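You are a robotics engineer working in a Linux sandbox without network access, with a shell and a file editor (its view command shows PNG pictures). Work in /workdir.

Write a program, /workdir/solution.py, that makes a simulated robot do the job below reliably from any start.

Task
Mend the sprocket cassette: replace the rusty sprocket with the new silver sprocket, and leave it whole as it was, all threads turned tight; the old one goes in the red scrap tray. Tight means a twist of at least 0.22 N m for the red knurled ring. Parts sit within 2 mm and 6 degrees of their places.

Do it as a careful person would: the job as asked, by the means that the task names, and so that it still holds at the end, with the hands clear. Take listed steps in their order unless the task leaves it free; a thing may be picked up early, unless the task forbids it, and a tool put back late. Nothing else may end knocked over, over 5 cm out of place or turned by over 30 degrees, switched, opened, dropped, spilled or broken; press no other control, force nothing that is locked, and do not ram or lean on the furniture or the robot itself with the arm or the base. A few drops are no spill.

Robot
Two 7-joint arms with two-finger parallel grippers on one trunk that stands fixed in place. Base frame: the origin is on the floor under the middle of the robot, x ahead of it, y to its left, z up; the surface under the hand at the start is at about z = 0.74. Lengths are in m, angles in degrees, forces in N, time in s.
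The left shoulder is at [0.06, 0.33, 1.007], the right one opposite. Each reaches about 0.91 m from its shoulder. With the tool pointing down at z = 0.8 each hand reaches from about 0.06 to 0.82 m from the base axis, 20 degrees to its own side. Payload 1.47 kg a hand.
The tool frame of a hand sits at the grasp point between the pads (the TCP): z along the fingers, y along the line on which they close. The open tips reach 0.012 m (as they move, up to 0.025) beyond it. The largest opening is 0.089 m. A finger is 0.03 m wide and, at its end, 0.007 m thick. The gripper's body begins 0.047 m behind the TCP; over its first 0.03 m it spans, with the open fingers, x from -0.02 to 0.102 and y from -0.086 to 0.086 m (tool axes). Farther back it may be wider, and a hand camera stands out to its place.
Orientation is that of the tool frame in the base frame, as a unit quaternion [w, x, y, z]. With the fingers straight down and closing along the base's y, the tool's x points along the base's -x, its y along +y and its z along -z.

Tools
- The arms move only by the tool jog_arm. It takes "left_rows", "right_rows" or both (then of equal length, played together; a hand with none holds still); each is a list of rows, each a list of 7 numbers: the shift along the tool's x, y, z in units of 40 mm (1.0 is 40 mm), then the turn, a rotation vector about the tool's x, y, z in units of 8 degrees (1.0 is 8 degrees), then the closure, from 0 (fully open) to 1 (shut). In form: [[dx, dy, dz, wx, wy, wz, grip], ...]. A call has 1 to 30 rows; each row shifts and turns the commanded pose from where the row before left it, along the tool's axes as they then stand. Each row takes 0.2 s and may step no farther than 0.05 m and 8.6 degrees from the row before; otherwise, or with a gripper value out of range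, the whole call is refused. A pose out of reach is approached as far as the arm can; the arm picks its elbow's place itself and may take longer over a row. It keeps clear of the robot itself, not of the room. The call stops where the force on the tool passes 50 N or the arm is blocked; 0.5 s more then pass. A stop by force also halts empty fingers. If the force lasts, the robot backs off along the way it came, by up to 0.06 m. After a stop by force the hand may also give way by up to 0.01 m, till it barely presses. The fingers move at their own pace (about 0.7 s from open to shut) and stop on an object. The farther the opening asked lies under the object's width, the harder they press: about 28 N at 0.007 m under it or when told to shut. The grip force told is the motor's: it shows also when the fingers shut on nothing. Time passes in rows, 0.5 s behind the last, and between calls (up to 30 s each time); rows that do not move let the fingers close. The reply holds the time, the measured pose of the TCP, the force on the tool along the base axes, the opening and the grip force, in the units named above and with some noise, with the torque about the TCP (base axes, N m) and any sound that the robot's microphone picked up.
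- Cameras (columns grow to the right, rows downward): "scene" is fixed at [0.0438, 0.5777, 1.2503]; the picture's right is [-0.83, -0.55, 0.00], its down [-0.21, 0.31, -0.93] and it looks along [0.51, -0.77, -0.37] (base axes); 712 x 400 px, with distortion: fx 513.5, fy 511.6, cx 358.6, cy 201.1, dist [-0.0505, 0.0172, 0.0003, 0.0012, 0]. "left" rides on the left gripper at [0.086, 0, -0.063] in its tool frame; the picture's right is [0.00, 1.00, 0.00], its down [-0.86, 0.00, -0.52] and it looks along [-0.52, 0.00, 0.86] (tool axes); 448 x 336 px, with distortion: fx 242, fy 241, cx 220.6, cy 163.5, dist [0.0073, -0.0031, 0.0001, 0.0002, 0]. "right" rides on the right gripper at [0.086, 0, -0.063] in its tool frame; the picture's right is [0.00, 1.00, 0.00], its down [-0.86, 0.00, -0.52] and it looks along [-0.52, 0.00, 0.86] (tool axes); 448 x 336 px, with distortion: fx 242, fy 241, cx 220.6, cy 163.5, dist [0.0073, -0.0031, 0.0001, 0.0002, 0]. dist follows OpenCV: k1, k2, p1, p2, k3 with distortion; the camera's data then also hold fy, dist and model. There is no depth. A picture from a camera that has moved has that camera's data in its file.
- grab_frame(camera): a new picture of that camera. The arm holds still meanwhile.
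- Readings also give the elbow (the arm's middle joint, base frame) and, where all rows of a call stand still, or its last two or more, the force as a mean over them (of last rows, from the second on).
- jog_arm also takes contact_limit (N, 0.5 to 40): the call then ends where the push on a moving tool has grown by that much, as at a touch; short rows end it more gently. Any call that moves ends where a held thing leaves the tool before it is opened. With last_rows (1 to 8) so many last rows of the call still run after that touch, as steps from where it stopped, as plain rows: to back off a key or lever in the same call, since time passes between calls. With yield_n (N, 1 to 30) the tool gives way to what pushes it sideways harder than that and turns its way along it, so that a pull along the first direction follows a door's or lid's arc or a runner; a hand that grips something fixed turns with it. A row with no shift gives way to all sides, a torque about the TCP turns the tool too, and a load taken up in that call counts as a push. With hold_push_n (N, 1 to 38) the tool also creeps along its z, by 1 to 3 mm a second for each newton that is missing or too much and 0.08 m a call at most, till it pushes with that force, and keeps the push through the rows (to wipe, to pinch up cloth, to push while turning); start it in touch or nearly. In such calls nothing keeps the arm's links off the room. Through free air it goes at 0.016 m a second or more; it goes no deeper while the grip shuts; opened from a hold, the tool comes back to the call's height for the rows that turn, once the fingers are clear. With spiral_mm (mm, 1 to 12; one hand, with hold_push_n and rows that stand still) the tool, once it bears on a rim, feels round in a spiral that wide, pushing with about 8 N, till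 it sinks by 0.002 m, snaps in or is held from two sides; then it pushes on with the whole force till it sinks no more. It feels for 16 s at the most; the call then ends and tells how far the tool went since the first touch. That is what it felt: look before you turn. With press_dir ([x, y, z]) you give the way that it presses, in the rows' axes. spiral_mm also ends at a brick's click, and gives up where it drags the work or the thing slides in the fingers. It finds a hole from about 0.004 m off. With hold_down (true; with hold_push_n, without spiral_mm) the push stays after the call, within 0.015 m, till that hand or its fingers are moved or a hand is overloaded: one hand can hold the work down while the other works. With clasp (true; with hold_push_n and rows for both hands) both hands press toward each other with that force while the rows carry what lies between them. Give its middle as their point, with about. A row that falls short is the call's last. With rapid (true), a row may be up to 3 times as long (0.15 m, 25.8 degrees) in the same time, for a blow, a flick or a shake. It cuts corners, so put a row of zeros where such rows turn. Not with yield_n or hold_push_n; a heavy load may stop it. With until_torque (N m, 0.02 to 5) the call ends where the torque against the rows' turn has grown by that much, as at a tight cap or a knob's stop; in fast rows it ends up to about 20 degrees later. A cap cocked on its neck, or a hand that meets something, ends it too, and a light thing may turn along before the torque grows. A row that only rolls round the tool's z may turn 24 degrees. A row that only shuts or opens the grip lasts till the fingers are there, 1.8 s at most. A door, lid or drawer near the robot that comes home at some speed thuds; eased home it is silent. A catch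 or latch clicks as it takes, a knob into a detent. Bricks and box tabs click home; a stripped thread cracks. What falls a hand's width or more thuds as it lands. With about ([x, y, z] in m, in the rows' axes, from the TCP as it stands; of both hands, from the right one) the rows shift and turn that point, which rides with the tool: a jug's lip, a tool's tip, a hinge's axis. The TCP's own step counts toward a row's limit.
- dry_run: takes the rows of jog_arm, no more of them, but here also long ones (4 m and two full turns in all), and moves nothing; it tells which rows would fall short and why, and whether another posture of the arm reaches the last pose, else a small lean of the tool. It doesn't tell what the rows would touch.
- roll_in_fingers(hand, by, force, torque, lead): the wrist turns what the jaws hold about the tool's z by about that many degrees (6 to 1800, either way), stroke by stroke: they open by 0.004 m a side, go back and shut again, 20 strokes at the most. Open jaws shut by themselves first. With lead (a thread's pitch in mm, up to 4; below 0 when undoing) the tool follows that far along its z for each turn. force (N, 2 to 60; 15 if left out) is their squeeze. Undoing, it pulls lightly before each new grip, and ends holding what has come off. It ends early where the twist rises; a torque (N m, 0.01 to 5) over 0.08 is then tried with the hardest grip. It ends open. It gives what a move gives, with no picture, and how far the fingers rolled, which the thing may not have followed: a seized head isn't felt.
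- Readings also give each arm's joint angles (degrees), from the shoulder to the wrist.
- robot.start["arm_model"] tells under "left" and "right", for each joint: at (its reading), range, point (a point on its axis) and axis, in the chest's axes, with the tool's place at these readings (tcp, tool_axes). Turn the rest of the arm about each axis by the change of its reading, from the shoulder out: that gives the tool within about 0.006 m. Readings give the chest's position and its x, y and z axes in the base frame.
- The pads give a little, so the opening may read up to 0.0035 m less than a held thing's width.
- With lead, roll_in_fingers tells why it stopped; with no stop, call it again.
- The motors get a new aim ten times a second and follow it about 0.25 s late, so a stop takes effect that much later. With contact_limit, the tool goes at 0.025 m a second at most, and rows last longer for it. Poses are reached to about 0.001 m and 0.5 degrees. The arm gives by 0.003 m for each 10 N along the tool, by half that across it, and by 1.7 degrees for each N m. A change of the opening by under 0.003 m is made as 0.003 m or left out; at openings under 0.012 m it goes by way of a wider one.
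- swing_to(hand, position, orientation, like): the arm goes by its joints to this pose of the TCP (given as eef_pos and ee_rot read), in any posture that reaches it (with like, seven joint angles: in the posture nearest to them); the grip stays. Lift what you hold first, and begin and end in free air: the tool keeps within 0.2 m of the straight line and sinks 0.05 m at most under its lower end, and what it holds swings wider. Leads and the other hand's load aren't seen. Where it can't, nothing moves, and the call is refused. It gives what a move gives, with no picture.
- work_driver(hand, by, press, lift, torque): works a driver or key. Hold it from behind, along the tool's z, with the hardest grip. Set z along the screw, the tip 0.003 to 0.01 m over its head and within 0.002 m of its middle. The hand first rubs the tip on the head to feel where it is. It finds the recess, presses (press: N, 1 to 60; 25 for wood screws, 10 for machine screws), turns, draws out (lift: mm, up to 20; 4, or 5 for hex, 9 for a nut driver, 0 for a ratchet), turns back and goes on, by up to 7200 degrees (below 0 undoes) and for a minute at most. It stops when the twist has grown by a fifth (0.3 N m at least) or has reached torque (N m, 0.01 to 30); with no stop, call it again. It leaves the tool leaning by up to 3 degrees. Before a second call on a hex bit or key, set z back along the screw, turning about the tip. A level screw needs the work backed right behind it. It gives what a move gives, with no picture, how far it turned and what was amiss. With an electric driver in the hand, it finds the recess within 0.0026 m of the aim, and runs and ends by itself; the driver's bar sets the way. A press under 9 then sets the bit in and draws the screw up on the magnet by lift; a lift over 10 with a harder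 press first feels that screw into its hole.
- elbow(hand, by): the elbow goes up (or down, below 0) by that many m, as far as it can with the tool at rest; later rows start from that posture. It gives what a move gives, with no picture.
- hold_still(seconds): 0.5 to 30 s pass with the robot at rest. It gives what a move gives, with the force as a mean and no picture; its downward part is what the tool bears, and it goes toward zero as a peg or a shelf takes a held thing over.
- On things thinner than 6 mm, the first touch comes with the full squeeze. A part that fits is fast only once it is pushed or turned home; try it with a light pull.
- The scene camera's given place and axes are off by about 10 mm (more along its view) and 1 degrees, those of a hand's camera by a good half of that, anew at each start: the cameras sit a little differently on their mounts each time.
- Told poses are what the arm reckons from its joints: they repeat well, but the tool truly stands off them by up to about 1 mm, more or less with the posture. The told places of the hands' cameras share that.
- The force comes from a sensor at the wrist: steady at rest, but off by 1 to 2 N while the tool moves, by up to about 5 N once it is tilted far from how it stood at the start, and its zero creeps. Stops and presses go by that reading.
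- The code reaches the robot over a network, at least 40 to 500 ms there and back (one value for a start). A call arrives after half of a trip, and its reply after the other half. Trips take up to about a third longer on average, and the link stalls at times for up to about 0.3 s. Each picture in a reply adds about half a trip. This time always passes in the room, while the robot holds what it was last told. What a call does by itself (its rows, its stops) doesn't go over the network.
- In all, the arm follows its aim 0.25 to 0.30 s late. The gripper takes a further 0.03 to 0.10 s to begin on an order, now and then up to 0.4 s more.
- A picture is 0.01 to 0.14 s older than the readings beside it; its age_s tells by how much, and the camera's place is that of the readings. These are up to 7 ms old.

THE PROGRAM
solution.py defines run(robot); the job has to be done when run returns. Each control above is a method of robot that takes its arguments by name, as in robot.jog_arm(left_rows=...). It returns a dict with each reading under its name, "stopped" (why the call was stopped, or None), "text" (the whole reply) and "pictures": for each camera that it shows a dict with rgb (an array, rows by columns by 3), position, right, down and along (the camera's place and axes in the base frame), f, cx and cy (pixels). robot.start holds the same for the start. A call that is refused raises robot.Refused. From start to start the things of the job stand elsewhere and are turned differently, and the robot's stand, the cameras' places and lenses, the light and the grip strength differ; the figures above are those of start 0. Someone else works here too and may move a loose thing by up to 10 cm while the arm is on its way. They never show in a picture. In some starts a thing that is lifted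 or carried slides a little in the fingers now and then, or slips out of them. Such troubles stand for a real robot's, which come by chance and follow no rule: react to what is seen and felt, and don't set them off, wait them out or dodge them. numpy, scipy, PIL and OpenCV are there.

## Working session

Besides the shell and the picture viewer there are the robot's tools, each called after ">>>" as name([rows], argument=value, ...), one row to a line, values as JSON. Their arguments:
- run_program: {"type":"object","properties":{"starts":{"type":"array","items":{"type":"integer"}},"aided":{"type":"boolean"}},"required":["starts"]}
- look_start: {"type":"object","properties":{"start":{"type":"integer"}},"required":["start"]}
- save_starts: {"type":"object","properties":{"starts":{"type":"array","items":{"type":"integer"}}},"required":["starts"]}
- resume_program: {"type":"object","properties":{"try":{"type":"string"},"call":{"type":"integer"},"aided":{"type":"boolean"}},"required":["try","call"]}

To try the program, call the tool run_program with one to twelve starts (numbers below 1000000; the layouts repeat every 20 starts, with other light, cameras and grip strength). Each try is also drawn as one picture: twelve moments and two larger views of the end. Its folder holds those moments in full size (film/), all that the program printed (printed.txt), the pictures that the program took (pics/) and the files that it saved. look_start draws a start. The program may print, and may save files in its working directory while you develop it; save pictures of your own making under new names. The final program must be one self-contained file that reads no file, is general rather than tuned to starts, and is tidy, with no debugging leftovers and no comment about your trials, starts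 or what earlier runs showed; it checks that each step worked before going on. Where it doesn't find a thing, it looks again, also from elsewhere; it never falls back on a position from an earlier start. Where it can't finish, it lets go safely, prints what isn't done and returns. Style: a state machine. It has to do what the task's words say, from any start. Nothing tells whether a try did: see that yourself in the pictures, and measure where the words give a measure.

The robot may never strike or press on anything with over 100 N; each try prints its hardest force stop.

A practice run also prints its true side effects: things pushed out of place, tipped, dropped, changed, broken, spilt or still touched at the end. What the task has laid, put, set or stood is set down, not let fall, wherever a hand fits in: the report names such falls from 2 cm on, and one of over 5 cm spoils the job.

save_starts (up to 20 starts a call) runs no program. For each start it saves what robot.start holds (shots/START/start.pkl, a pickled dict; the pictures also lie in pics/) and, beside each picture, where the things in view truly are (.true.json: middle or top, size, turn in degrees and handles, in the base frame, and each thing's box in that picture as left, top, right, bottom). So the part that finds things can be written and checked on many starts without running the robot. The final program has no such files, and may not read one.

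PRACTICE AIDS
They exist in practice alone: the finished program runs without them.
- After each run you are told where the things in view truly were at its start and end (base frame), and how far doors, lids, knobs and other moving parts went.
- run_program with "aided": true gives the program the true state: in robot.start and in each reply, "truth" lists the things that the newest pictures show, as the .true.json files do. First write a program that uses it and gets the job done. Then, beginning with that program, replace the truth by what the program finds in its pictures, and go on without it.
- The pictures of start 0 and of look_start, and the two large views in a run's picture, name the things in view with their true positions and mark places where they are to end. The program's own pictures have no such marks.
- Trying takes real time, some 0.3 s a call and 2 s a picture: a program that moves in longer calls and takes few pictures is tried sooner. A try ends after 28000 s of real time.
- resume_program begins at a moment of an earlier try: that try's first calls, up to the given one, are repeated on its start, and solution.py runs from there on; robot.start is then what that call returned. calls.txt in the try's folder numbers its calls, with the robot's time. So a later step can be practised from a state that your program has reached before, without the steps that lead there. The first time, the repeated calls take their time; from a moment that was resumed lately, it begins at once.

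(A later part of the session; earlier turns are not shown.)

View /tmp/m_left.png

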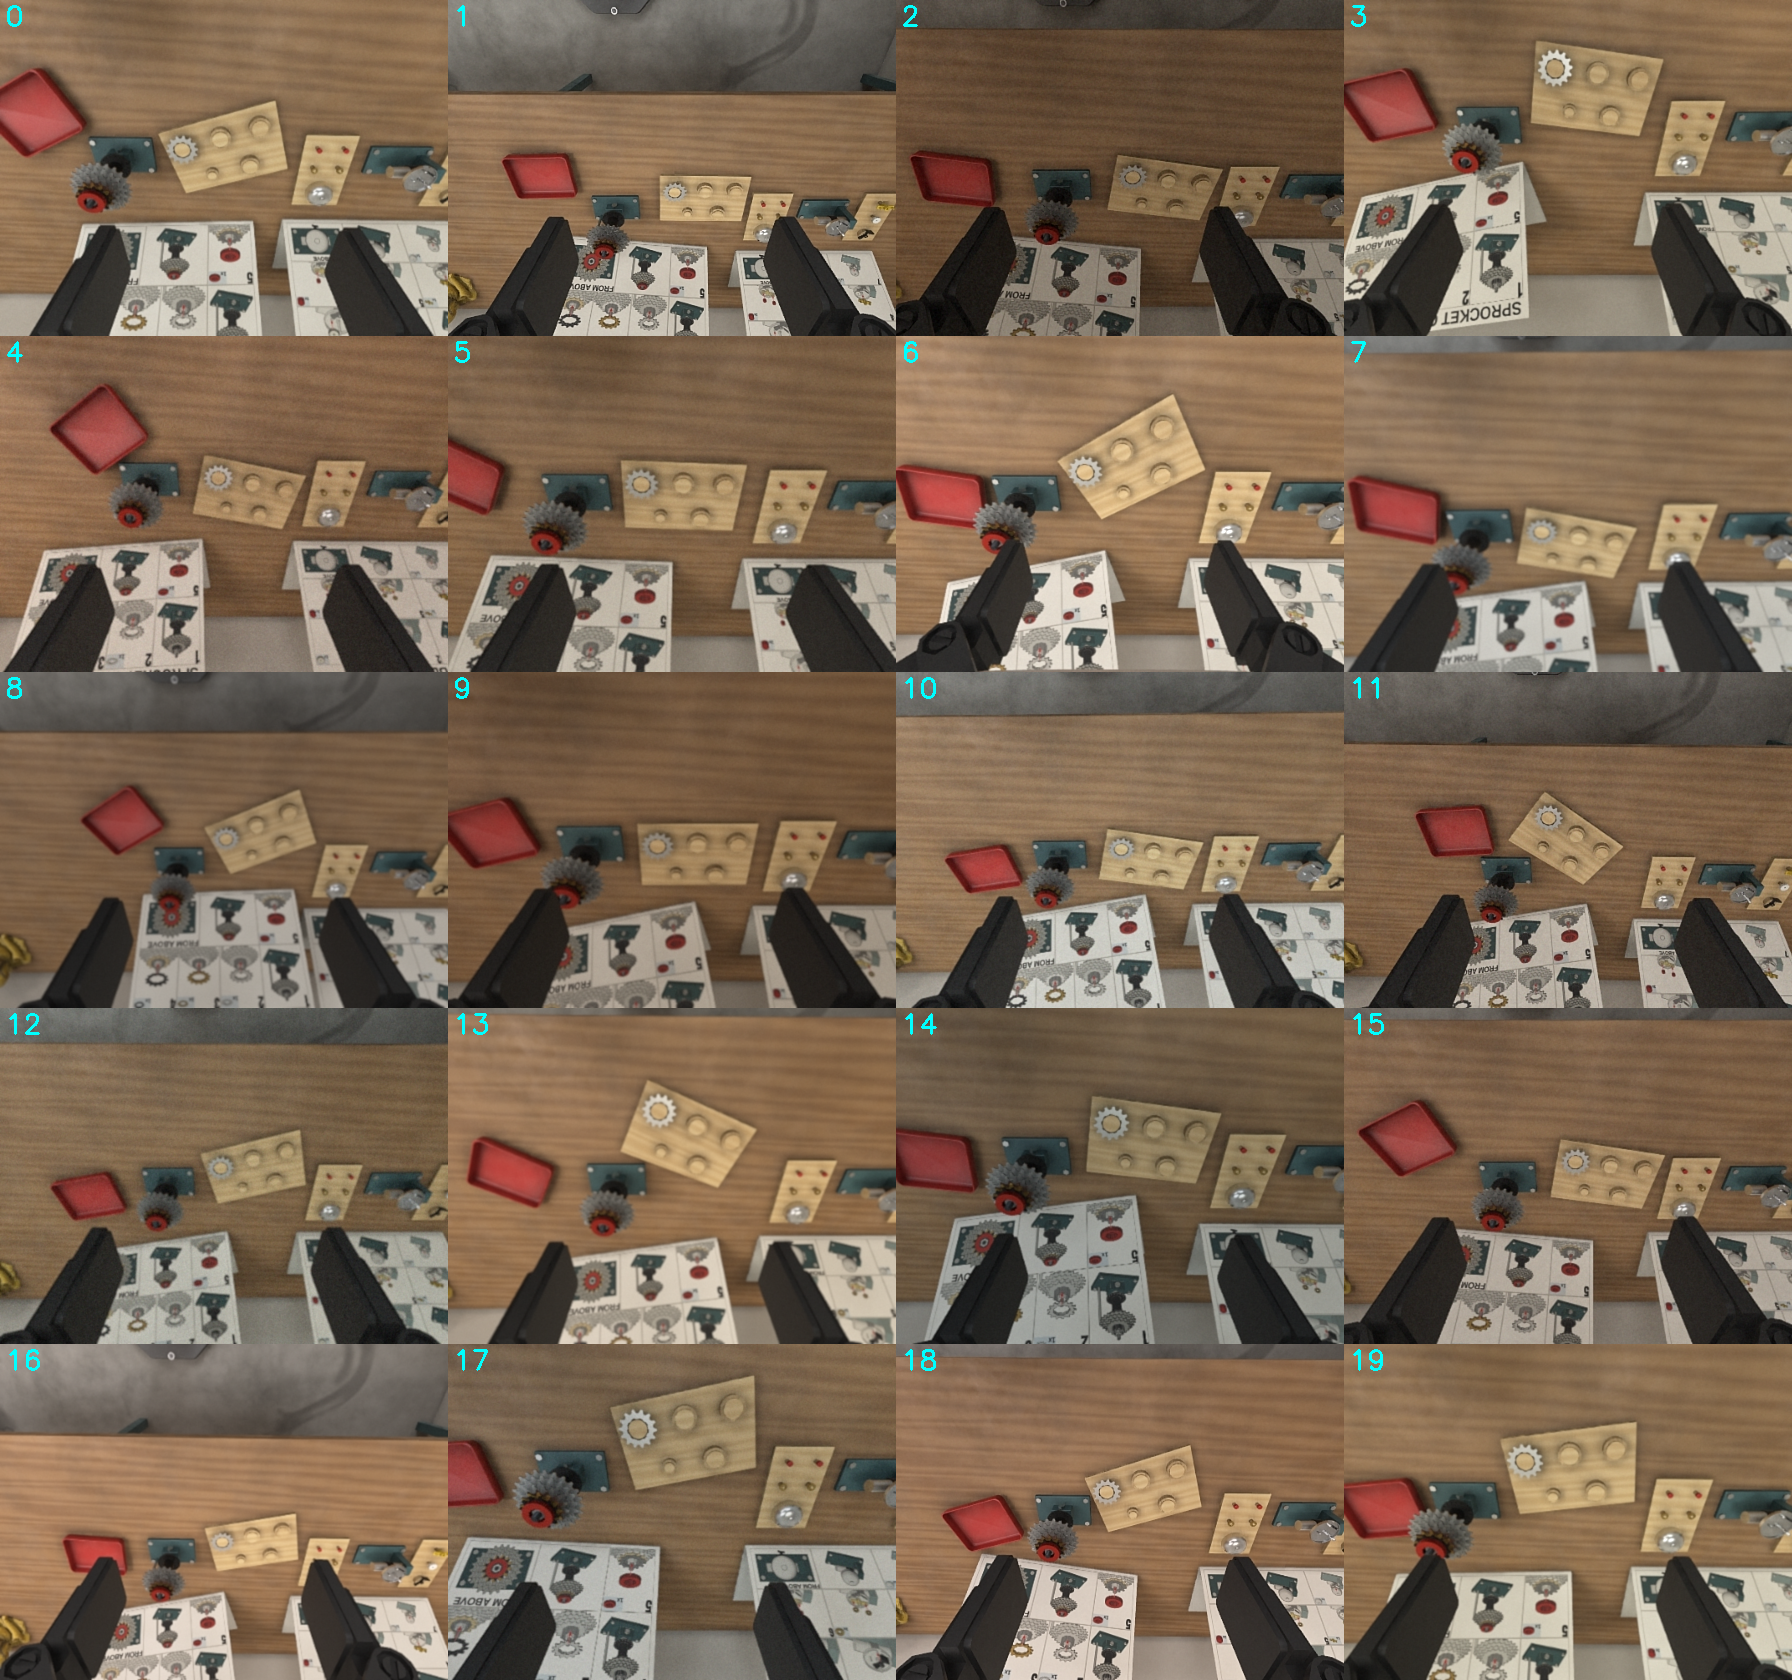

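View /tmp/m_scene.png

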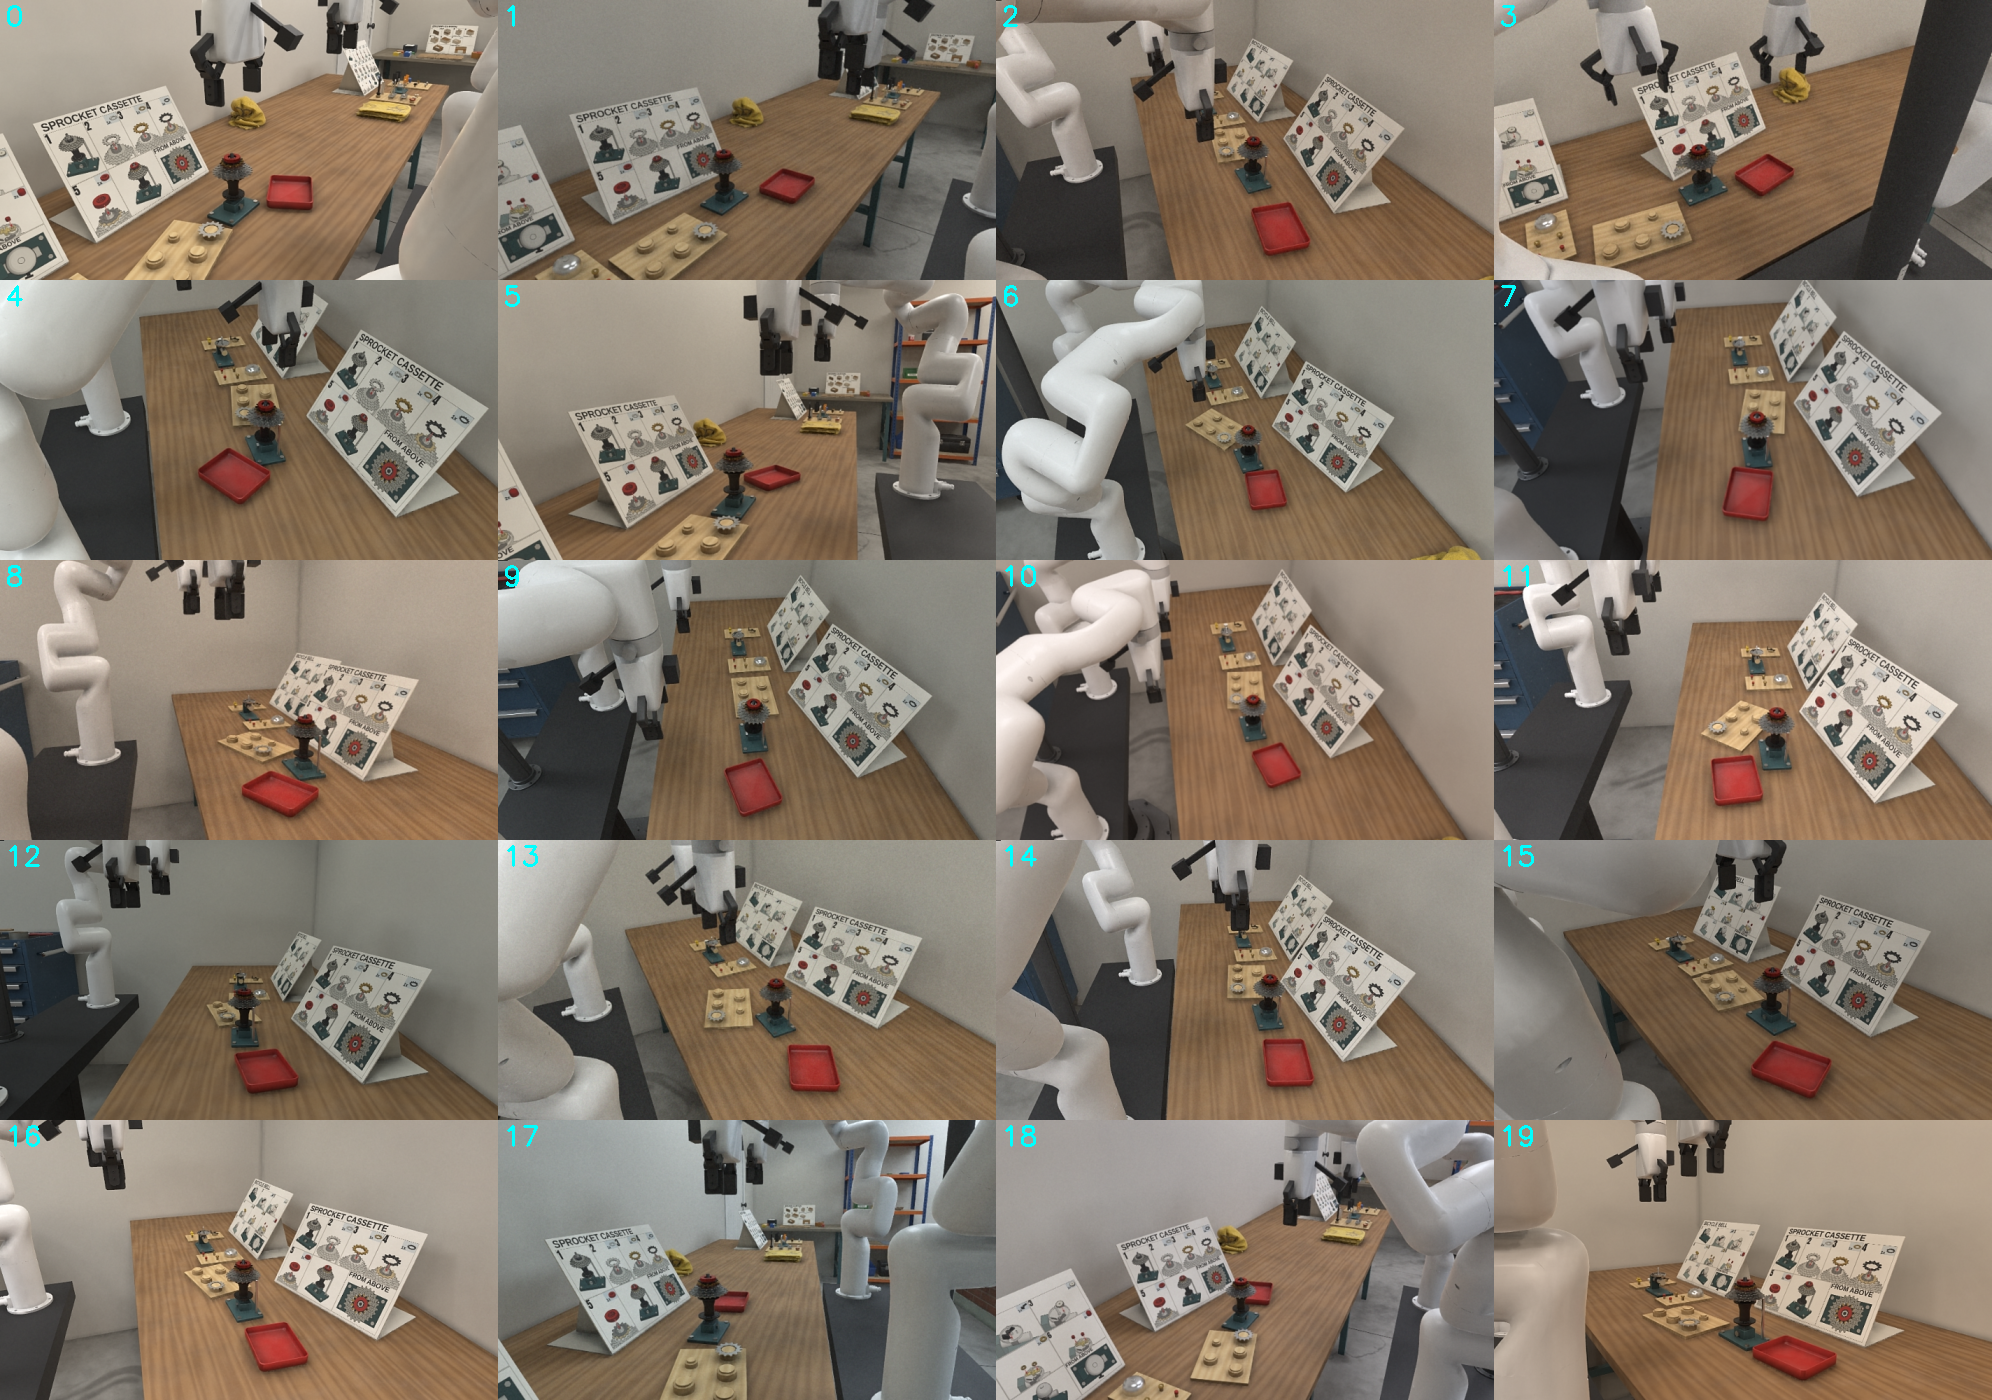

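```bash
mkdir -p /workdir/dev && cd /workdir && cat > dev/base.py <<'EOF'
import numpy as np, cv2, math, time, json, pickle
from scipy.spatial.transform import Rotation as Rot

def quat_R(q): return Rot.from_quat([q[1],q[2],q[3],q[0]]).as_matrix()
DOWN=np.diag([-1.,1,-1])
def Rz(d): return Rot.from_euler('z',d,degrees=True).as_matrix()
def Ry(d): return Rot.from_euler('y',d,degrees=True).as_matrix()
def down(yaw=0,tilt=0): return Rz(yaw)@Ry(tilt)@DOWN
class B:
    def __init__(s,robot):
        s.r=robot; s.last=robot.start; s.grip={'left':0.,'right':0.}
        s.truth={}
        s.upd(robot.start)
    def upd(s,rep):
        if 'left_eef_pos' in rep or 'right_eef_pos' in rep:
            s.last={**s.last,**rep}
        t=rep.get('truth')
        if t:
            if isinstance(t,dict): t=t.get('things',t)
            try:
                for x in t: s.truth[x['name']]=x
            except Exception as e: print('truth?',t)
        return rep
    def pose(s,h): return np.array(s.last[h+'_eef_pos'],float),quat_R(s.last[h+'_ee_rot'])
    def rows(s,h,p1,R1,step=0.04,ang=8.0,grip=None):
        p0,R0=s.pose(h)
        g=s.grip[h] if grip is None else grip
        rv=Rot.from_matrix(R0.T@R1).as_rotvec()
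        n=max(1,int(math.ceil(max(np.linalg.norm(p1-p0)/step,np.degrees(np.linalg.norm(rv))/ang))))
        out=[]
        for i in range(n):
            Ri=R0@Rot.from_rotvec(rv*i/n).as_matrix()
            out.append([*map(float,Ri.T@(p1-p0)/n/0.04),*map(float,np.degrees(rv)/n/8),g])
        return out
    def jog(s,h,rows,**k):
        rep=s.upd(s.r.jog_arm(**{h+'_rows':rows},**k)); s.grip[h]=rows[-1][6]; return rep
    def go(s,h,p,R=None,step=0.04,ang=8.0,grip=None,**k):
        if R is None: R=s.pose(h)[1]
        rows=s.rows(h,np.array(p,float),R,step,ang,grip)
        for i in range(0,len(rows),30):
            rep=s.jog(h,rows[i:i+30],**k)
            if rep['stopped']: break
        return rep
    def setgrip(s,h,g): return s.jog(h,[[0,0,0,0,0,0,g]])
    def show(s,h,tag=''):
        l=s.last; p,R=s.pose(h)
        e=Rot.from_matrix(R@DOWN.T).as_euler('ZYX',degrees=True)
        print(tag,h,'t',l['time_s'],p.round(4),'ypr',e.round(2),'F',l[h+'_ft_force'],'T',l[h+'_torque'],'gap',l[h+'_finger_gap'],'gf',l[h+'_finger_force'],'stop',l.get('stopped'))
    def pic(s,c):
        rep=s.upd(s.r.grab_frame(camera=c)); return rep['pictures'][c]
EOF
cat > dev/e1.py <<'EOF'
def run(robot):
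    b=B(robot)
    print(b.truth.keys())
    c=np.array(b.truth['red knurled ring']['centre'])
    rep=b.go('left',[c[0],c[1],0.99],down()); print(rep['text']); print(rep.keys(), rep['pictures'].keys()); b.show('left')
    rep=robot.grab_frame(camera='left'); print(rep['text'], rep.keys())
    b.go('left',[c[0],c[1],0.93],down()); b.show('left'); b.pic('left')
    # look straight down from close
    R=down(0,31.3)
    cam=np.array([0.086,0,-0.063])
    b.go('left',[c[0],c[1],1.0],down())
    b.go('left',np.array([c[0],c[1],1.02])-R@cam,R); b.show('left'); b.pic('left')
    b.go('left',np.array([c[0],c[1],0.99])-R@cam,R); b.show('left'); b.pic('left')
    b.go('left',[c[0],c[1],1.0],down())
    s=np.array(b.truth['new silver sprocket']['centre'])
    b.go('left',[s[0],s[1]+0.06,0.96],down()); b.show('left'); b.pic('left')
    b.go('left',[s[0],s[1],0.92],down(40));
    b.go('left',[s[0],s[1],0.80],down(40)); b.show('left'); b.pic('left')
    b.go('left',[s[0],s[1],0.92],down(40));
    for g in [0.2,0.3,0.4,0.5,0.6,0.8,1.0,0]:
        b.setgrip('left',g); b.show('left',f'g{g}')
        b.pic('left')
EOF
cat dev/base.py dev/e1.py > solution.py
```

```text
(no output)
```

>>> run_program(starts=[0], aided=true)

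```text
start 0: the program ran to its end; ended at 30 s after 32 calls; force stops 0; side effects: none; picture: runs/002_start0/film.png
truly, at the start (base frame, m): new silver sprocket middle [0.504, 0.053, 0.766], turned -73.0 degrees; gold sprocket middle [0.53, -0.07, 0.879], turned -90.0 degrees; black sprocket middle [0.53, -0.07, 0.884], turned -90.0 degrees; red knurled ring middle [0.53, -0.07, 0.888], turned -90.0 degrees; rusty sprocket middle [0.53, -0.07, 0.874], turned -90.0 degrees; scrap tray top [0.445, -0.216, 0.744], turned -64.0 degrees; sprocket board middle [0.518, 0.137, 0.754], turned -73.0 degrees; red scrap tray middle [0.445, -0.216, 0.752], turned -64.0 degrees; red peg cap middle [0.505, 0.318, 0.763], turned -90.0 degrees; brass striker ring middle [0.551, 0.318, 0.763], turned -90.0 degrees; red peg cap middle [0.505, 0.37, 0.763], turned -90.0 degrees
truly, at the end (base frame, m): new silver sprocket middle [0.504, 0.053, 0.766], turned -73.0 degrees; gold sprocket middle [0.53, -0.07, 0.879], turned -90.0 degrees; black sprocket middle [0.53, -0.07, 0.884], turned -90.0 degrees; red knurled ring middle [0.53, -0.07, 0.888], turned -90.0 degrees; rusty sprocket middle [0.53, -0.07, 0.874], turned -90.0 degrees; scrap tray top [0.445, -0.216, 0.744], turned -64.0 degrees; sprocket board middle [0.518, 0.137, 0.754], turned -73.0 degrees; red peg cap middle [0.505, 0.318, 0.763], turned -90.0 degrees; cassette leaflet middle [0.818, 0.003, 0.873], turned -88.0 degrees; red scrap tray middle [0.445, -0.216, 0.752], turned -64.0 degrees; dome board middle [0.567, 0.344, 0.752], turned -90.0 degrees; bell dome middle [0.615, 0.344, 0.765], turned -90.0 degrees; red peg cap middle [0.505, 0.37, 0.763], turned -90.0 degrees
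, [0.0, 0.0, 1.0]]
dict_keys(['stopped', 'text', 'time_s', 'left_eef_pos', 'left_ee_rot', 'left_ft_force', 'left_torque', 'left_finger_gap', 'left_finger_force', 'left_joint angles', 'left_elbow', 'right_eef_pos', 'right_ee_rot', 'right_ft_force', 'right_torque', 'right_finger_gap', 'right_finger_force', 'right_joint angles', 'right_elbow', "left joints allow a turn about the tool's z of", 'chest position', 'chest axes', 'truth', 'pictures']) dict_keys([])
 left t 3.0 [ 0.5301 -0.0698  0.9909] ypr [ 0.11  0.   -0.11] F [-0.2, 0.0, 0.0] T [0.0, -0.02, 0.0] gap 0.0889 gf 0.0 stop None
taken dict_keys(['stopped', 'text', 'taken', 'truth', 'pictures'])
 left t 5.2 [ 0.5299 -0.0701  0.9288] ypr [0.11 0.   0.  ] F [-0.4, 0.0, -0.2] T [0.0, -0.06, 0.02] gap 0.0889 gf 0.1 stop None
 left t 8.2 [ 0.5514 -0.07    0.9581] ypr [-0.22 16.44  0.08] F [-1.9, 0.4, -0.1] T [-0.06, -0.27, 0.04] gap 0.0889 gf 0.0 stop None
 left t 9.4 [ 0.5508 -0.069   0.9569] ypr [-0.25 16.91 -0.15] F [-1.4, -0.4, -0.3] T [0.05, -0.18, 0.0] gap 0.0889 gf 0.0 stop None
 left t 13.0 [0.5035 0.1125 0.9592] ypr [-0.11 -0.11 -0.23] F [-0.9, 0.0, -0.5] T [-0.01, -0.11, 0.0] gap 0.0889 gf 0.1 stop None
 left t 16.7 [0.5046 0.0531 0.7997] ypr [39.77 -0.1  -0.4 ] F [-0.2, -0.3, 0.1] T [0.04, -0.03, 0.0] gap 0.0889 gf 0.1 stop None
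g0.2 left t 19.8 [0.5032 0.0531 0.9207] ypr [ 4.024e+01 -2.500e-01  3.000e-02] F [-0.3, 0.0, -0.2] T [0.0, -0.04, 0.01] gap 0.0707 gf 0.1 stop None
g0.3 left t 21.2 [0.5032 0.0531 0.9206] ypr [ 4.024e+01 -2.500e-01  3.000e-02] F [-0.3, 0.2, 0.0] T [-0.03, -0.05, 0.01] gap 0.0619 gf 0.1 stop None
g0.4 left t 22.6 [0.5032 0.0531 0.9206] ypr [ 4.024e+01 -2.500e-01  3.000e-02] F [-0.2, 0.1, -0.2] T [-0.02, -0.04, 0.01] gap 0.0528 gf 0.0 stop None
g0.5 left t 24.0 [0.5032 0.0531 0.9206] ypr [ 4.024e+01 -2.500e-01  3.000e-02] F [-0.2, -0.1, -0.2] T [0.02, -0.04, 0.01] gap 0.0439 gf 0.1 stop None
g0.6 left t 25.4 [0.5032 0.0531 0.9206] ypr [ 4.024e+01 -2.500e-01  3.000e-02] F [-0.4, -0.1, 0.0] T [0.01, -0.05, 0.01] gap 0.0359 gf 0.0 stop None
g0.8 left t 26.8 [0.5032 0.0531 0.9206] ypr [ 4.024e+01 -2.500e-01  3.000e-02] F [-0.1, -0.2, -0.2] T [0.03, -0.01, 0.01] gap 0.0179 gf 0.0 stop None
g1.0 left t 28.2 [0.5032 0.0531 0.9206] ypr [ 4.024e+01 -2.500e-01  3.000e-02] F [-0.4, 0.1, 0.0] T [-0.02, -0.06, 0.01] gap 0.0 gf 22.7 stop None
g0 left t 30.0 [0.5032 0.0531 0.9206] ypr [ 4.024e+01 -2.500e-01  3.000e-02] F [-0.3, 0.1, -0.2] T [-0.02, -0.05, 0.01] gap 0.0889 gf 0.0 stop None
```

```bash
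cd /workdir; ls runs/002_start0 runs/002_start0/pics; head -c 2500 runs/002_start0/printed.txt; cat runs/002_start0/calls.txt | cut -c1-200 | head -20
cat > dev/mont.py <<'EOF'
import sys,cv2,numpy as np
# usage: mont.py out scale cols files...
out,sc,cols=sys.argv[1],float(sys.argv[2]),int(sys.argv[3])
ims=[]
for f in sys.argv[4:]:
    crop=None
    if ':' in f: f,c=f.split(':'); crop=list(map(int,c.split(',')))
    im=cv2.imread(f)
    if crop: im=im[crop[1]:crop[3],crop[0]:crop[2]]
    im=cv2.resize(im,None,fx=sc,fy=sc,interpolation=cv2.INTER_CUBIC if sc>1 else cv2.INTER_AREA)
    cv2.putText(im,f.split('/')[-1][:-4],(3,14),0,0.5,(255,255,0),1)
    ims.append(im)
H=max(i.shape[0] for i in ims);W=max(i.shape[1] for i in ims)
ims=[cv2.copyMakeBorder(i,0,H-i.shape[0],0,W-i.shape[1],0) for i in ims]
while len(ims)%cols: ims.append(np.zeros_like(ims[0]))
cv2.imwrite(out,np.vstack([np.hstack(ims[i:i+cols]) for i in range(0,len(ims),cols)]))
EOF
python3 dev/mont.py /tmp/a.png 2 2 $(ls runs/002_start0/pics/*left.png | sed -n 2,7p)
```

```text
runs/002_start0:
calls.txt
film
film.png
pics
printed.txt
solution.py

runs/002_start0/pics:
000_left.json
000_left.png
000_right.json
000_right.png
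000_scene.json
000_scene.png
002_left.json
002_left.png
005_left.json
005_left.png
008_left.json
008_left.png
010_left.json
010_left.png
014_left.json
014_left.png
018_left.json
018_left.png
021_left.json
021_left.png
023_left.json
023_left.png
026_left.json
026_left.png
028_left.json
028_left.png
030_left.json
030_left.png
032_left.json
032_left.png
035_left.json
035_left.png
037_left.json
037_left.png
dict_keys(['new silver sprocket', 'gold sprocket', 'black sprocket', 'red knurled ring', 'rusty sprocket', 'scrap tray', 'sprocket board', 'red scrap tray', 'red peg cap', 'brass striker ring'])
time_s: 3.0
left_eef_pos: [0.5301, -0.0698, 0.9909]
left_ee_rot: [0.0, -0.001, 1.0, -0.001]
left_ft_force: [-0.2, 0.0, 0.0]
left_torque: [0.0, -0.02, 0.0]
left_finger_gap: 0.0889
left_finger_force: 0.0
left_joint angles: [42.1, 29.4, -2.4, 73.1, 1.2, 77.4, -140.2]
left_elbow: [0.2018, 0.205, 1.2361]
right_eef_pos: [0.3262, -0.2166, 1.1521]
right_ee_rot: [0.0, 0.0, 1.0, 0.0]
right_ft_force: [0.0, 0.1, -0.1]
right_torque: [0.0, 0.0, 0.0]
right_finger_gap: 0.0889
right_finger_force: 0.0
right_joint angles: [64.5, -38.7, -24.4, 115.7, -15.2, 100.1, -137.7]
right_elbow: [0.0171, -0.471, 1.266]
left joints allow a turn about the tool's z of: [40.0, -340.0]
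chest position: [-0.0001, 0.0001, 1.0072]
chest axes: [[1.0, 0.0, 0.0], [0.0, 1.0, 0.0], [0.0, 0.0, 1.0]]
dict_keys(['stopped', 'text', 'time_s', 'left_eef_pos', 'left_ee_rot', 'left_ft_force', 'left_torque', 'left_finger_gap', 'left_finger_force', 'left_joint angles', 'left_elbow', 'right_eef_pos', 'right_ee_rot', 'right_ft_force', 'right_torque', 'right_finger_gap', 'right_finger_force', 'right_joint angles', 'right_elbow', "left joints allow a turn about the tool's z of", 'chest position', 'chest axes', 'truth', 'pictures']) dict_keys([])
 left t 3.0 [ 0.5301 -0.0698  0.9909] ypr [ 0.11  0.   -0.11] F [-0.2, 0.0, 0.0] T [0.0, -0.02, 0.0] gap 0.0889 gf 0.0 stop None
taken dict_keys(['stopped', 'text', 'taken', 'truth', 'pictures'])
 left t 5.2 [ 0.5299 -0.0701  0.9288] ypr [0.11 0.   0.  ] F [-0.4, 0.0, -0.2] T [0.0, -0.06, 0.02] gap 0.0889 gf 0.1 stop None
 left t 8.2 [ 0.5514 -0.07    0.9581] ypr [-0.22 16.44  0.08] F [-1.9, 0.4, -0.1] T [-0.06, -0.27, 0.04] gap 0.0889 gf 0.0 stop None
 left t 9.4 [ 0.5508 -0.069   0.9569] ypr [-0.25 16.91 -0.15] F [-1.4, -0.4, -0.3] T [0.05, -0.18, 0.0] gap 0.0889 gf 0.0 stop None
 left t 13.0 [0.5035 0.1125 0.9592] ypr [-0.11 -0.11 -0.23] F [-0.9, 0.0, -0.5] T [-0.01, -0.11, 0.0] gap 0.0889 gf 0.1 stop None
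 left t 16.7 [0.5046 0.0531 0.7997] ypr [39.77 -0.1  -0.4 ] F [-0.2, -0.3, 0.1] T [0.04, -0.03, 0.0] gap 0.0889 gf 0.1 stop None
g0.2 left t 19.8 [0.5032 0.0531 0.9207] ypr [ 4.024e+01 -2.500e-01  3.000e-02] F [-0.3, 0.0, -0.2] T [0.0, -0.04, 0.01] gap 0.0707 gf 0.1 stop None
g0.3 left t 21.2 [0.5032 0.0531 0.9206] ypr [ 4.024e+01 -2.500e-01  3.000e-02] F [-0.3, 0.2, 0.0] T [-1 3.0 s jog_arm
2 3.2 s grab_frame
3 5.2 s jog_arm
4 5.4 s grab_frame
5 6.9 s jog_arm
6 8.2 s jog_arm
7 8.4 s grab_frame
8 9.4 s jog_arm
9 9.7 s grab_frame
10 11.3 s jog_arm
11 13.0 s jog_arm
12 13.2 s grab_frame
13 15.2 s jog_arm
14 16.7 s jog_arm
15 16.9 s grab_frame
16 18.6 s jog_arm
17 19.8 s jog_arm
18 20.0 s grab_frame
19 21.2 s jog_arm
20 21.4 s grab_frame
```

View /tmp/a.png

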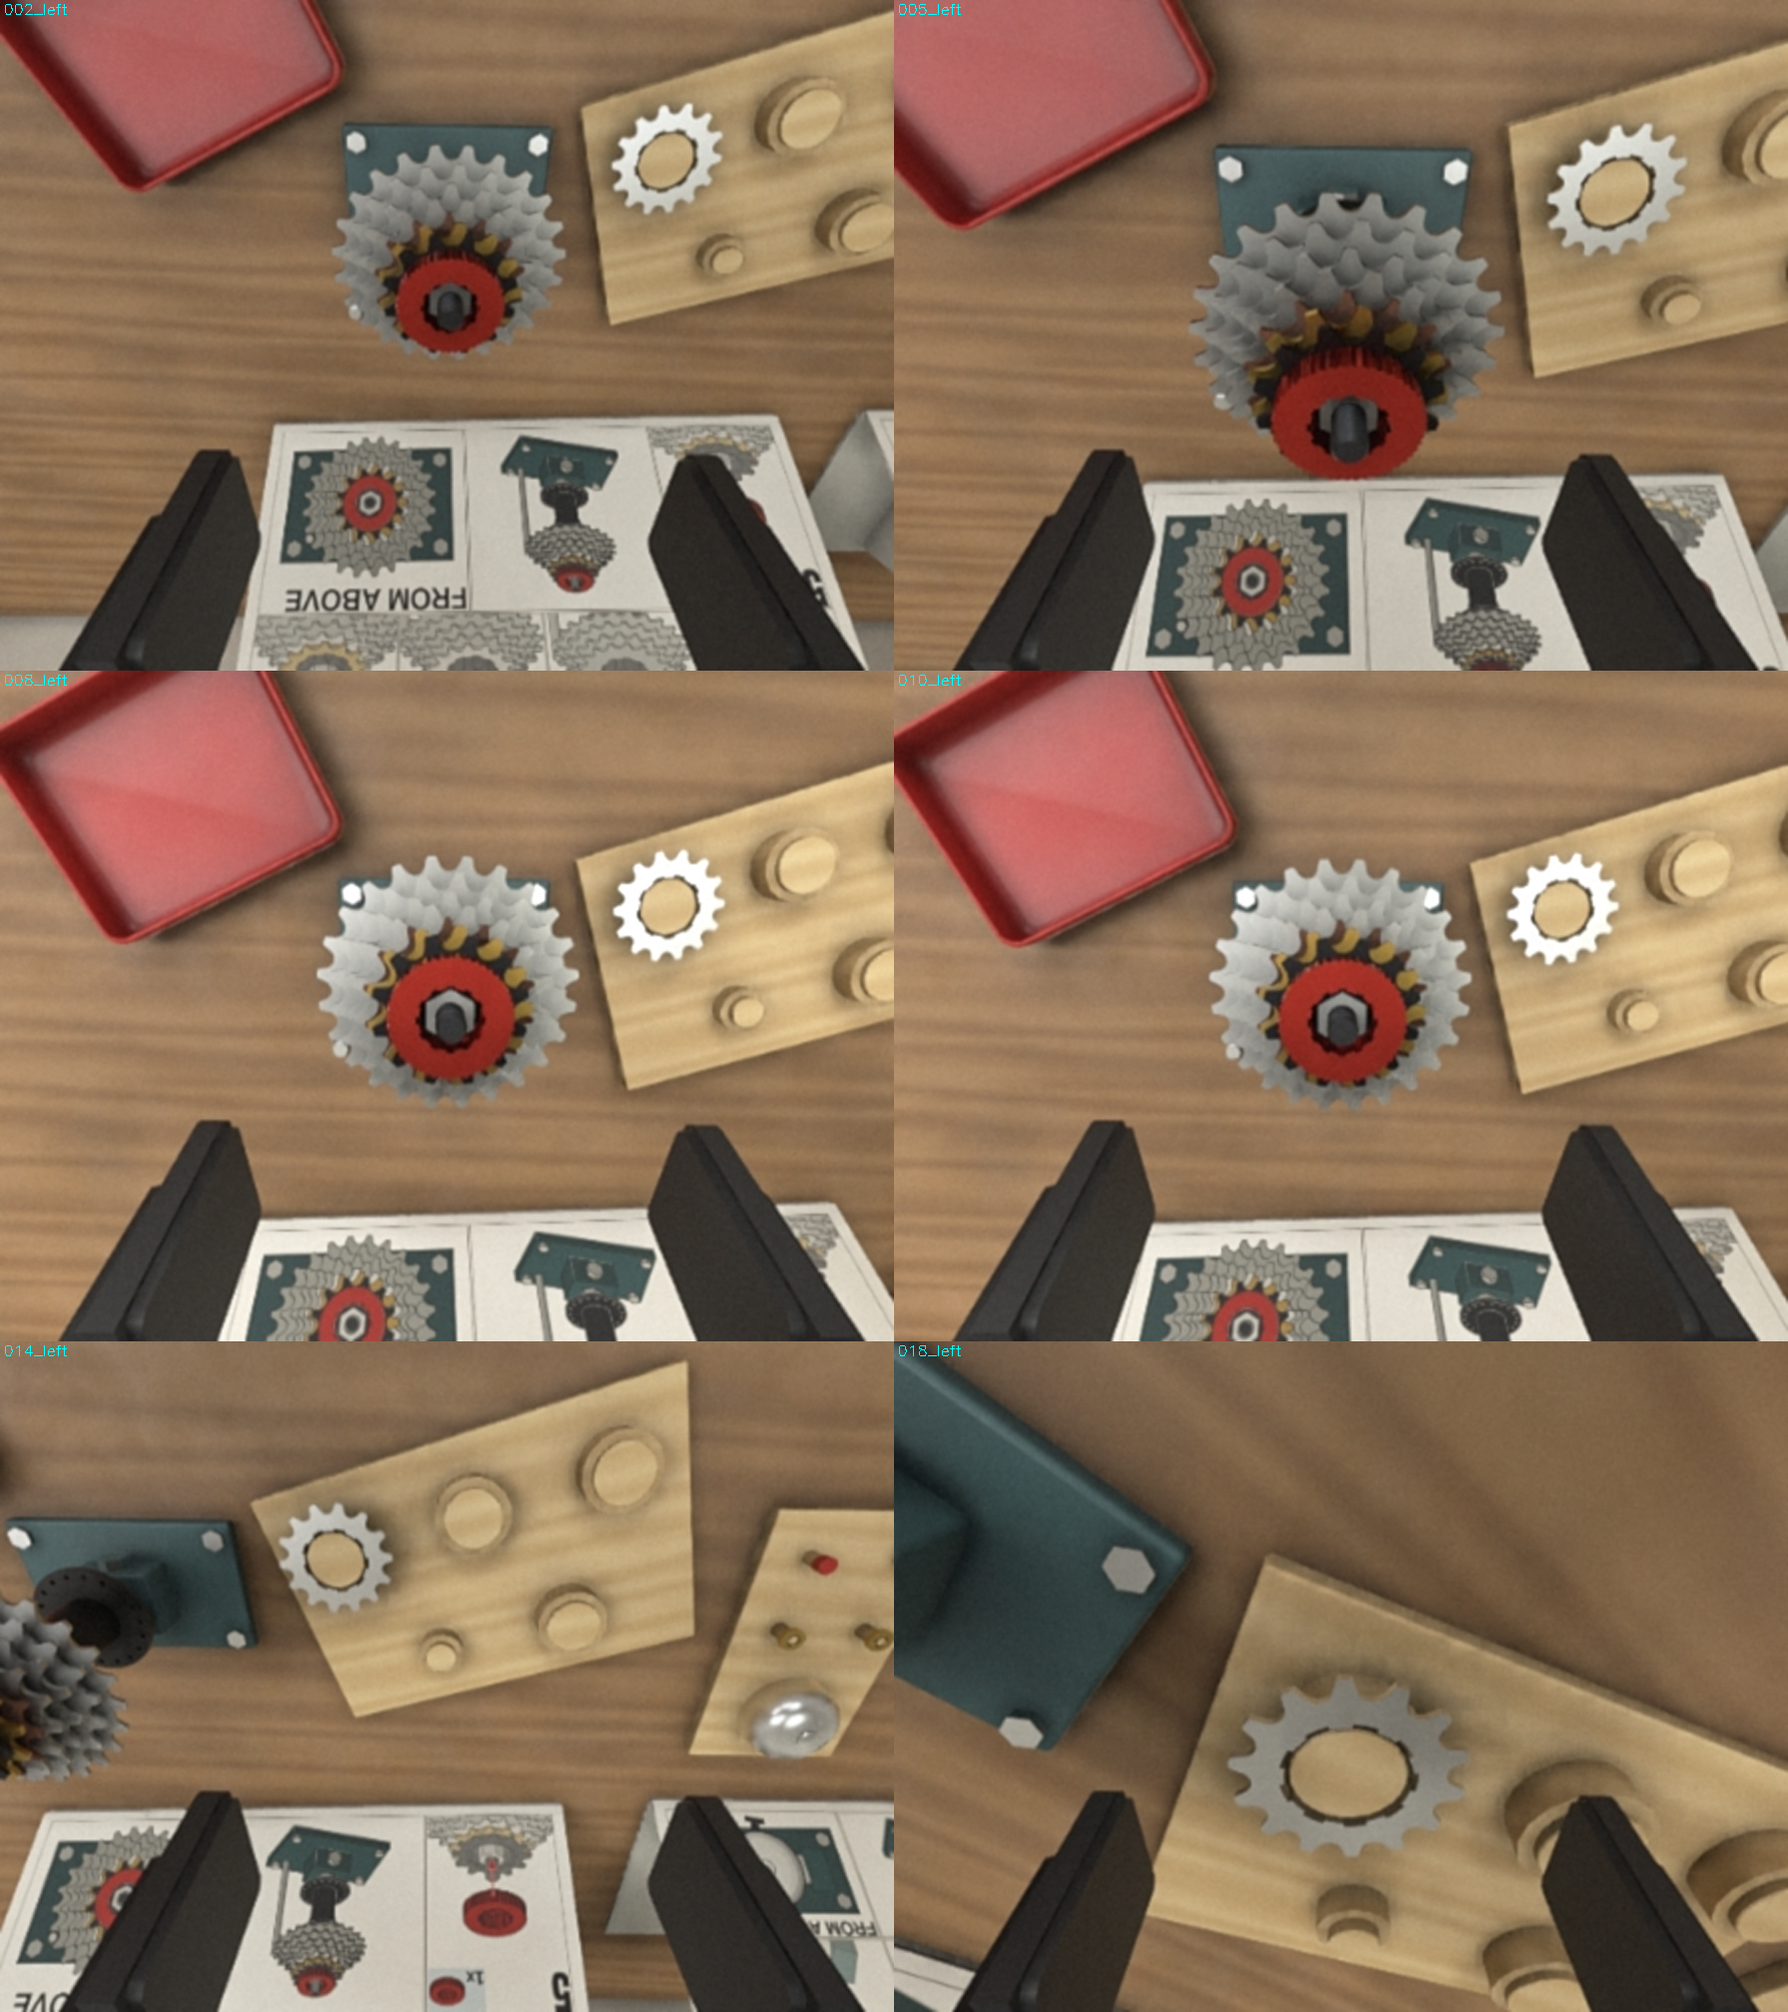

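```bash
cd /workdir; cat > dev/vis.py <<'EOF'
import numpy as np, cv2, json
def load(path):
    d=json.load(open(path[:-4]+'.json'))
    for k in ('position','right','down','along','dist'): d[k]=np.array(d[k],float)
    d['rgb']=cv2.imread(path)[:,:,::-1].copy()
    return d
def project(pic,P):
    q=(np.asarray(P,float)-pic['position'])@np.array([pic['right'],pic['down'],pic['along']]).T
    x,y=q[...,0]/q[...,2],q[...,1]/q[...,2]
    k1,k2,p1,p2,k3=pic['dist']; r2=x*x+y*y
    g=1+r2*(k1+r2*(k2+r2*k3))
    xd=x*g+2*p1*x*y+p2*(r2+2*x*x); yd=y*g+p1*(r2+2*y*y)+2*p2*x*y
    return np.stack([pic['cx']+pic['f']*xd,pic['cy']+pic['fy']*yd],-1)
def ortho(pic,c,half,res):
    n=int(round(half/res)); a=np.arange(-n,n+1)*res
    # picture: columns = +y, rows = +x
    X,Y=np.meshgrid(a,a,indexing='ij')
    P=np.stack([c[0]+X,c[1]+Y,np.full_like(X,c[2])],-1)
    uv=project(pic,P).astype(np.float32)
    return cv2.remap(pic['rgb'],uv[...,0],uv[...,1],cv2.INTER_CUBIC)
EOF
python3 -c "
import sys; sys.path.insert(0,'dev')
from vis import *
a=ortho(load('runs/002_start0/pics/018_left.png'),[0.504,0.053,0.7685],0.04,0.0001)
b=ortho(load('runs/002_start0/pics/005_left.png'),[0.53,-0.07,0.8945],0.04,0.0001)
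cv2.imwrite('/tmp/a.png',np.hstack([a,b])[:,:,::-1])
"
```

```text
(no output)
```

View /tmp/a.png

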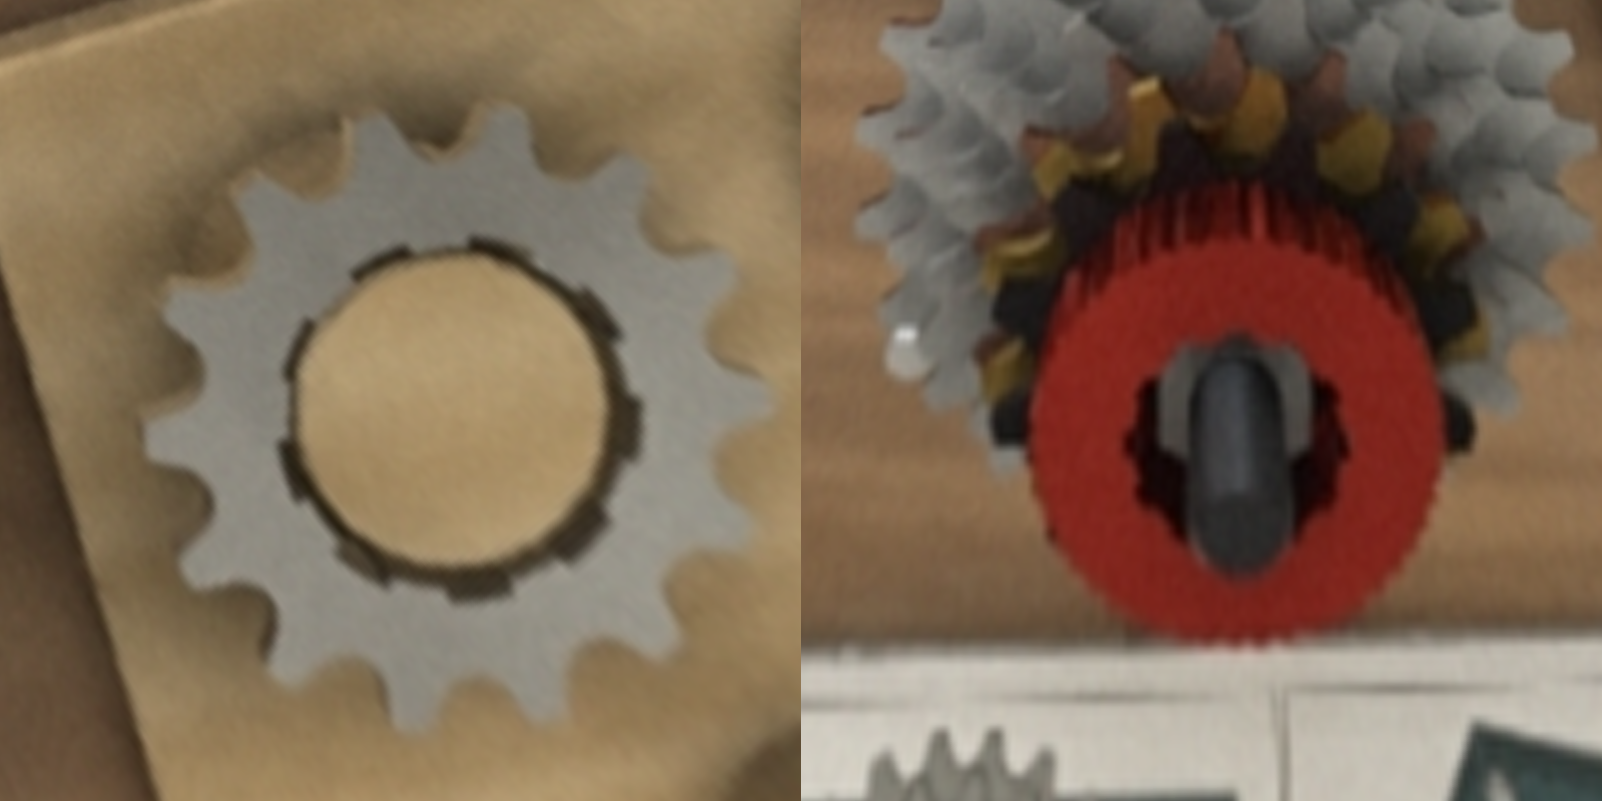

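```bash
cd /workdir; cat >> dev/base.py <<'EOF'
def tip(gap):
    y=0.035465-(0.0889-gap)/2
    return 0.012+math.sqrt(0.055**2-y*y)-0.042039
def cl(gap): return float(np.clip(1-gap/0.0889,0,1))
def extra(rep):
    skip=('left_eef','left_ee_','right_eef','right_ee_','chest','left_elbow','right_elbow','time_s','left_ft','right_ft','left_torque','right_torque','left_finger','right_finger','left_joint a','right_joint a')
    t=[l for l in rep['text'].split('\n') if not l.startswith(skip) and 'joints allow' not in l]
    if t: print('   >>',' | '.join(t)[:600])
def tr(b,*names):
    for n in names:
        x=b.truth[n]; print('   truth',n,x['centre'],x['yaw'],x['tilt'],x['foot_top_z'])
EOF
cat > dev/e2.py <<'EOF'
def run(robot):
    b=B(robot); h='left'
    c=np.array(b.truth['red knurled ring']['centre'])
    b.go(h,[c[0],c[1],0.97],down(),grip=cl(0.026)); b.show(h)
    b.go(h,[c[0],c[1],0.925],down()); b.show(h)
    rep=b.go(h,[c[0],c[1],0.91],down(),step=0.001,contact_limit=3); b.show(h,'ring top'); extra(rep); print(tip(b.last['left_finger_gap']))
    rep=b.jog(h,[[0,0,0,0,0,0,b.grip[h]]]*3); b.show(h,'still'); extra(rep)
    b.go(h,[c[0],c[1],0.94],down(),grip=cl(0.026)); b.setgrip(h,1)
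    rep=b.go(h,[c[0],c[1],0.92],down(),step=0.001,contact_limit=3); b.show(h,'axle top'); extra(rep); print(tip(b.last['left_finger_gap']))
    b.go(h,[c[0],c[1],0.94],down()); b.setgrip(h,cl(0.046))
    b.go(h,[c[0],c[1],0.92],down()); 
    rep=b.go(h,[c[0],c[1],0.90],down(),step=0.001,contact_limit=3); b.show(h,'black top'); extra(rep); print(tip(b.last['left_finger_gap']))
    p,R=b.pose(h)
    b.go(h,[c[0],c[1],p[2]+0.002],down()); b.show(h); b.pic(h)
    rep=b.setgrip(h,cl(0.033)); b.show(h,'grip'); b.pic(h)
    for i in range(5):
        rep=b.upd(robot.roll_in_fingers(hand=h,by=-720,force=30,lead=-1.0)); b.show(h,'roll'); extra(rep); b.pic(h); tr(b,'red knurled ring')
        print({k:v for k,v in rep.items() if not k.startswith(('left_','right_','chest','text','truth','pictures'))})
        if rep['left_finger_force']>5: break
EOF
cat dev/base.py dev/e2.py > solution.py
```

```text
(no output)
```

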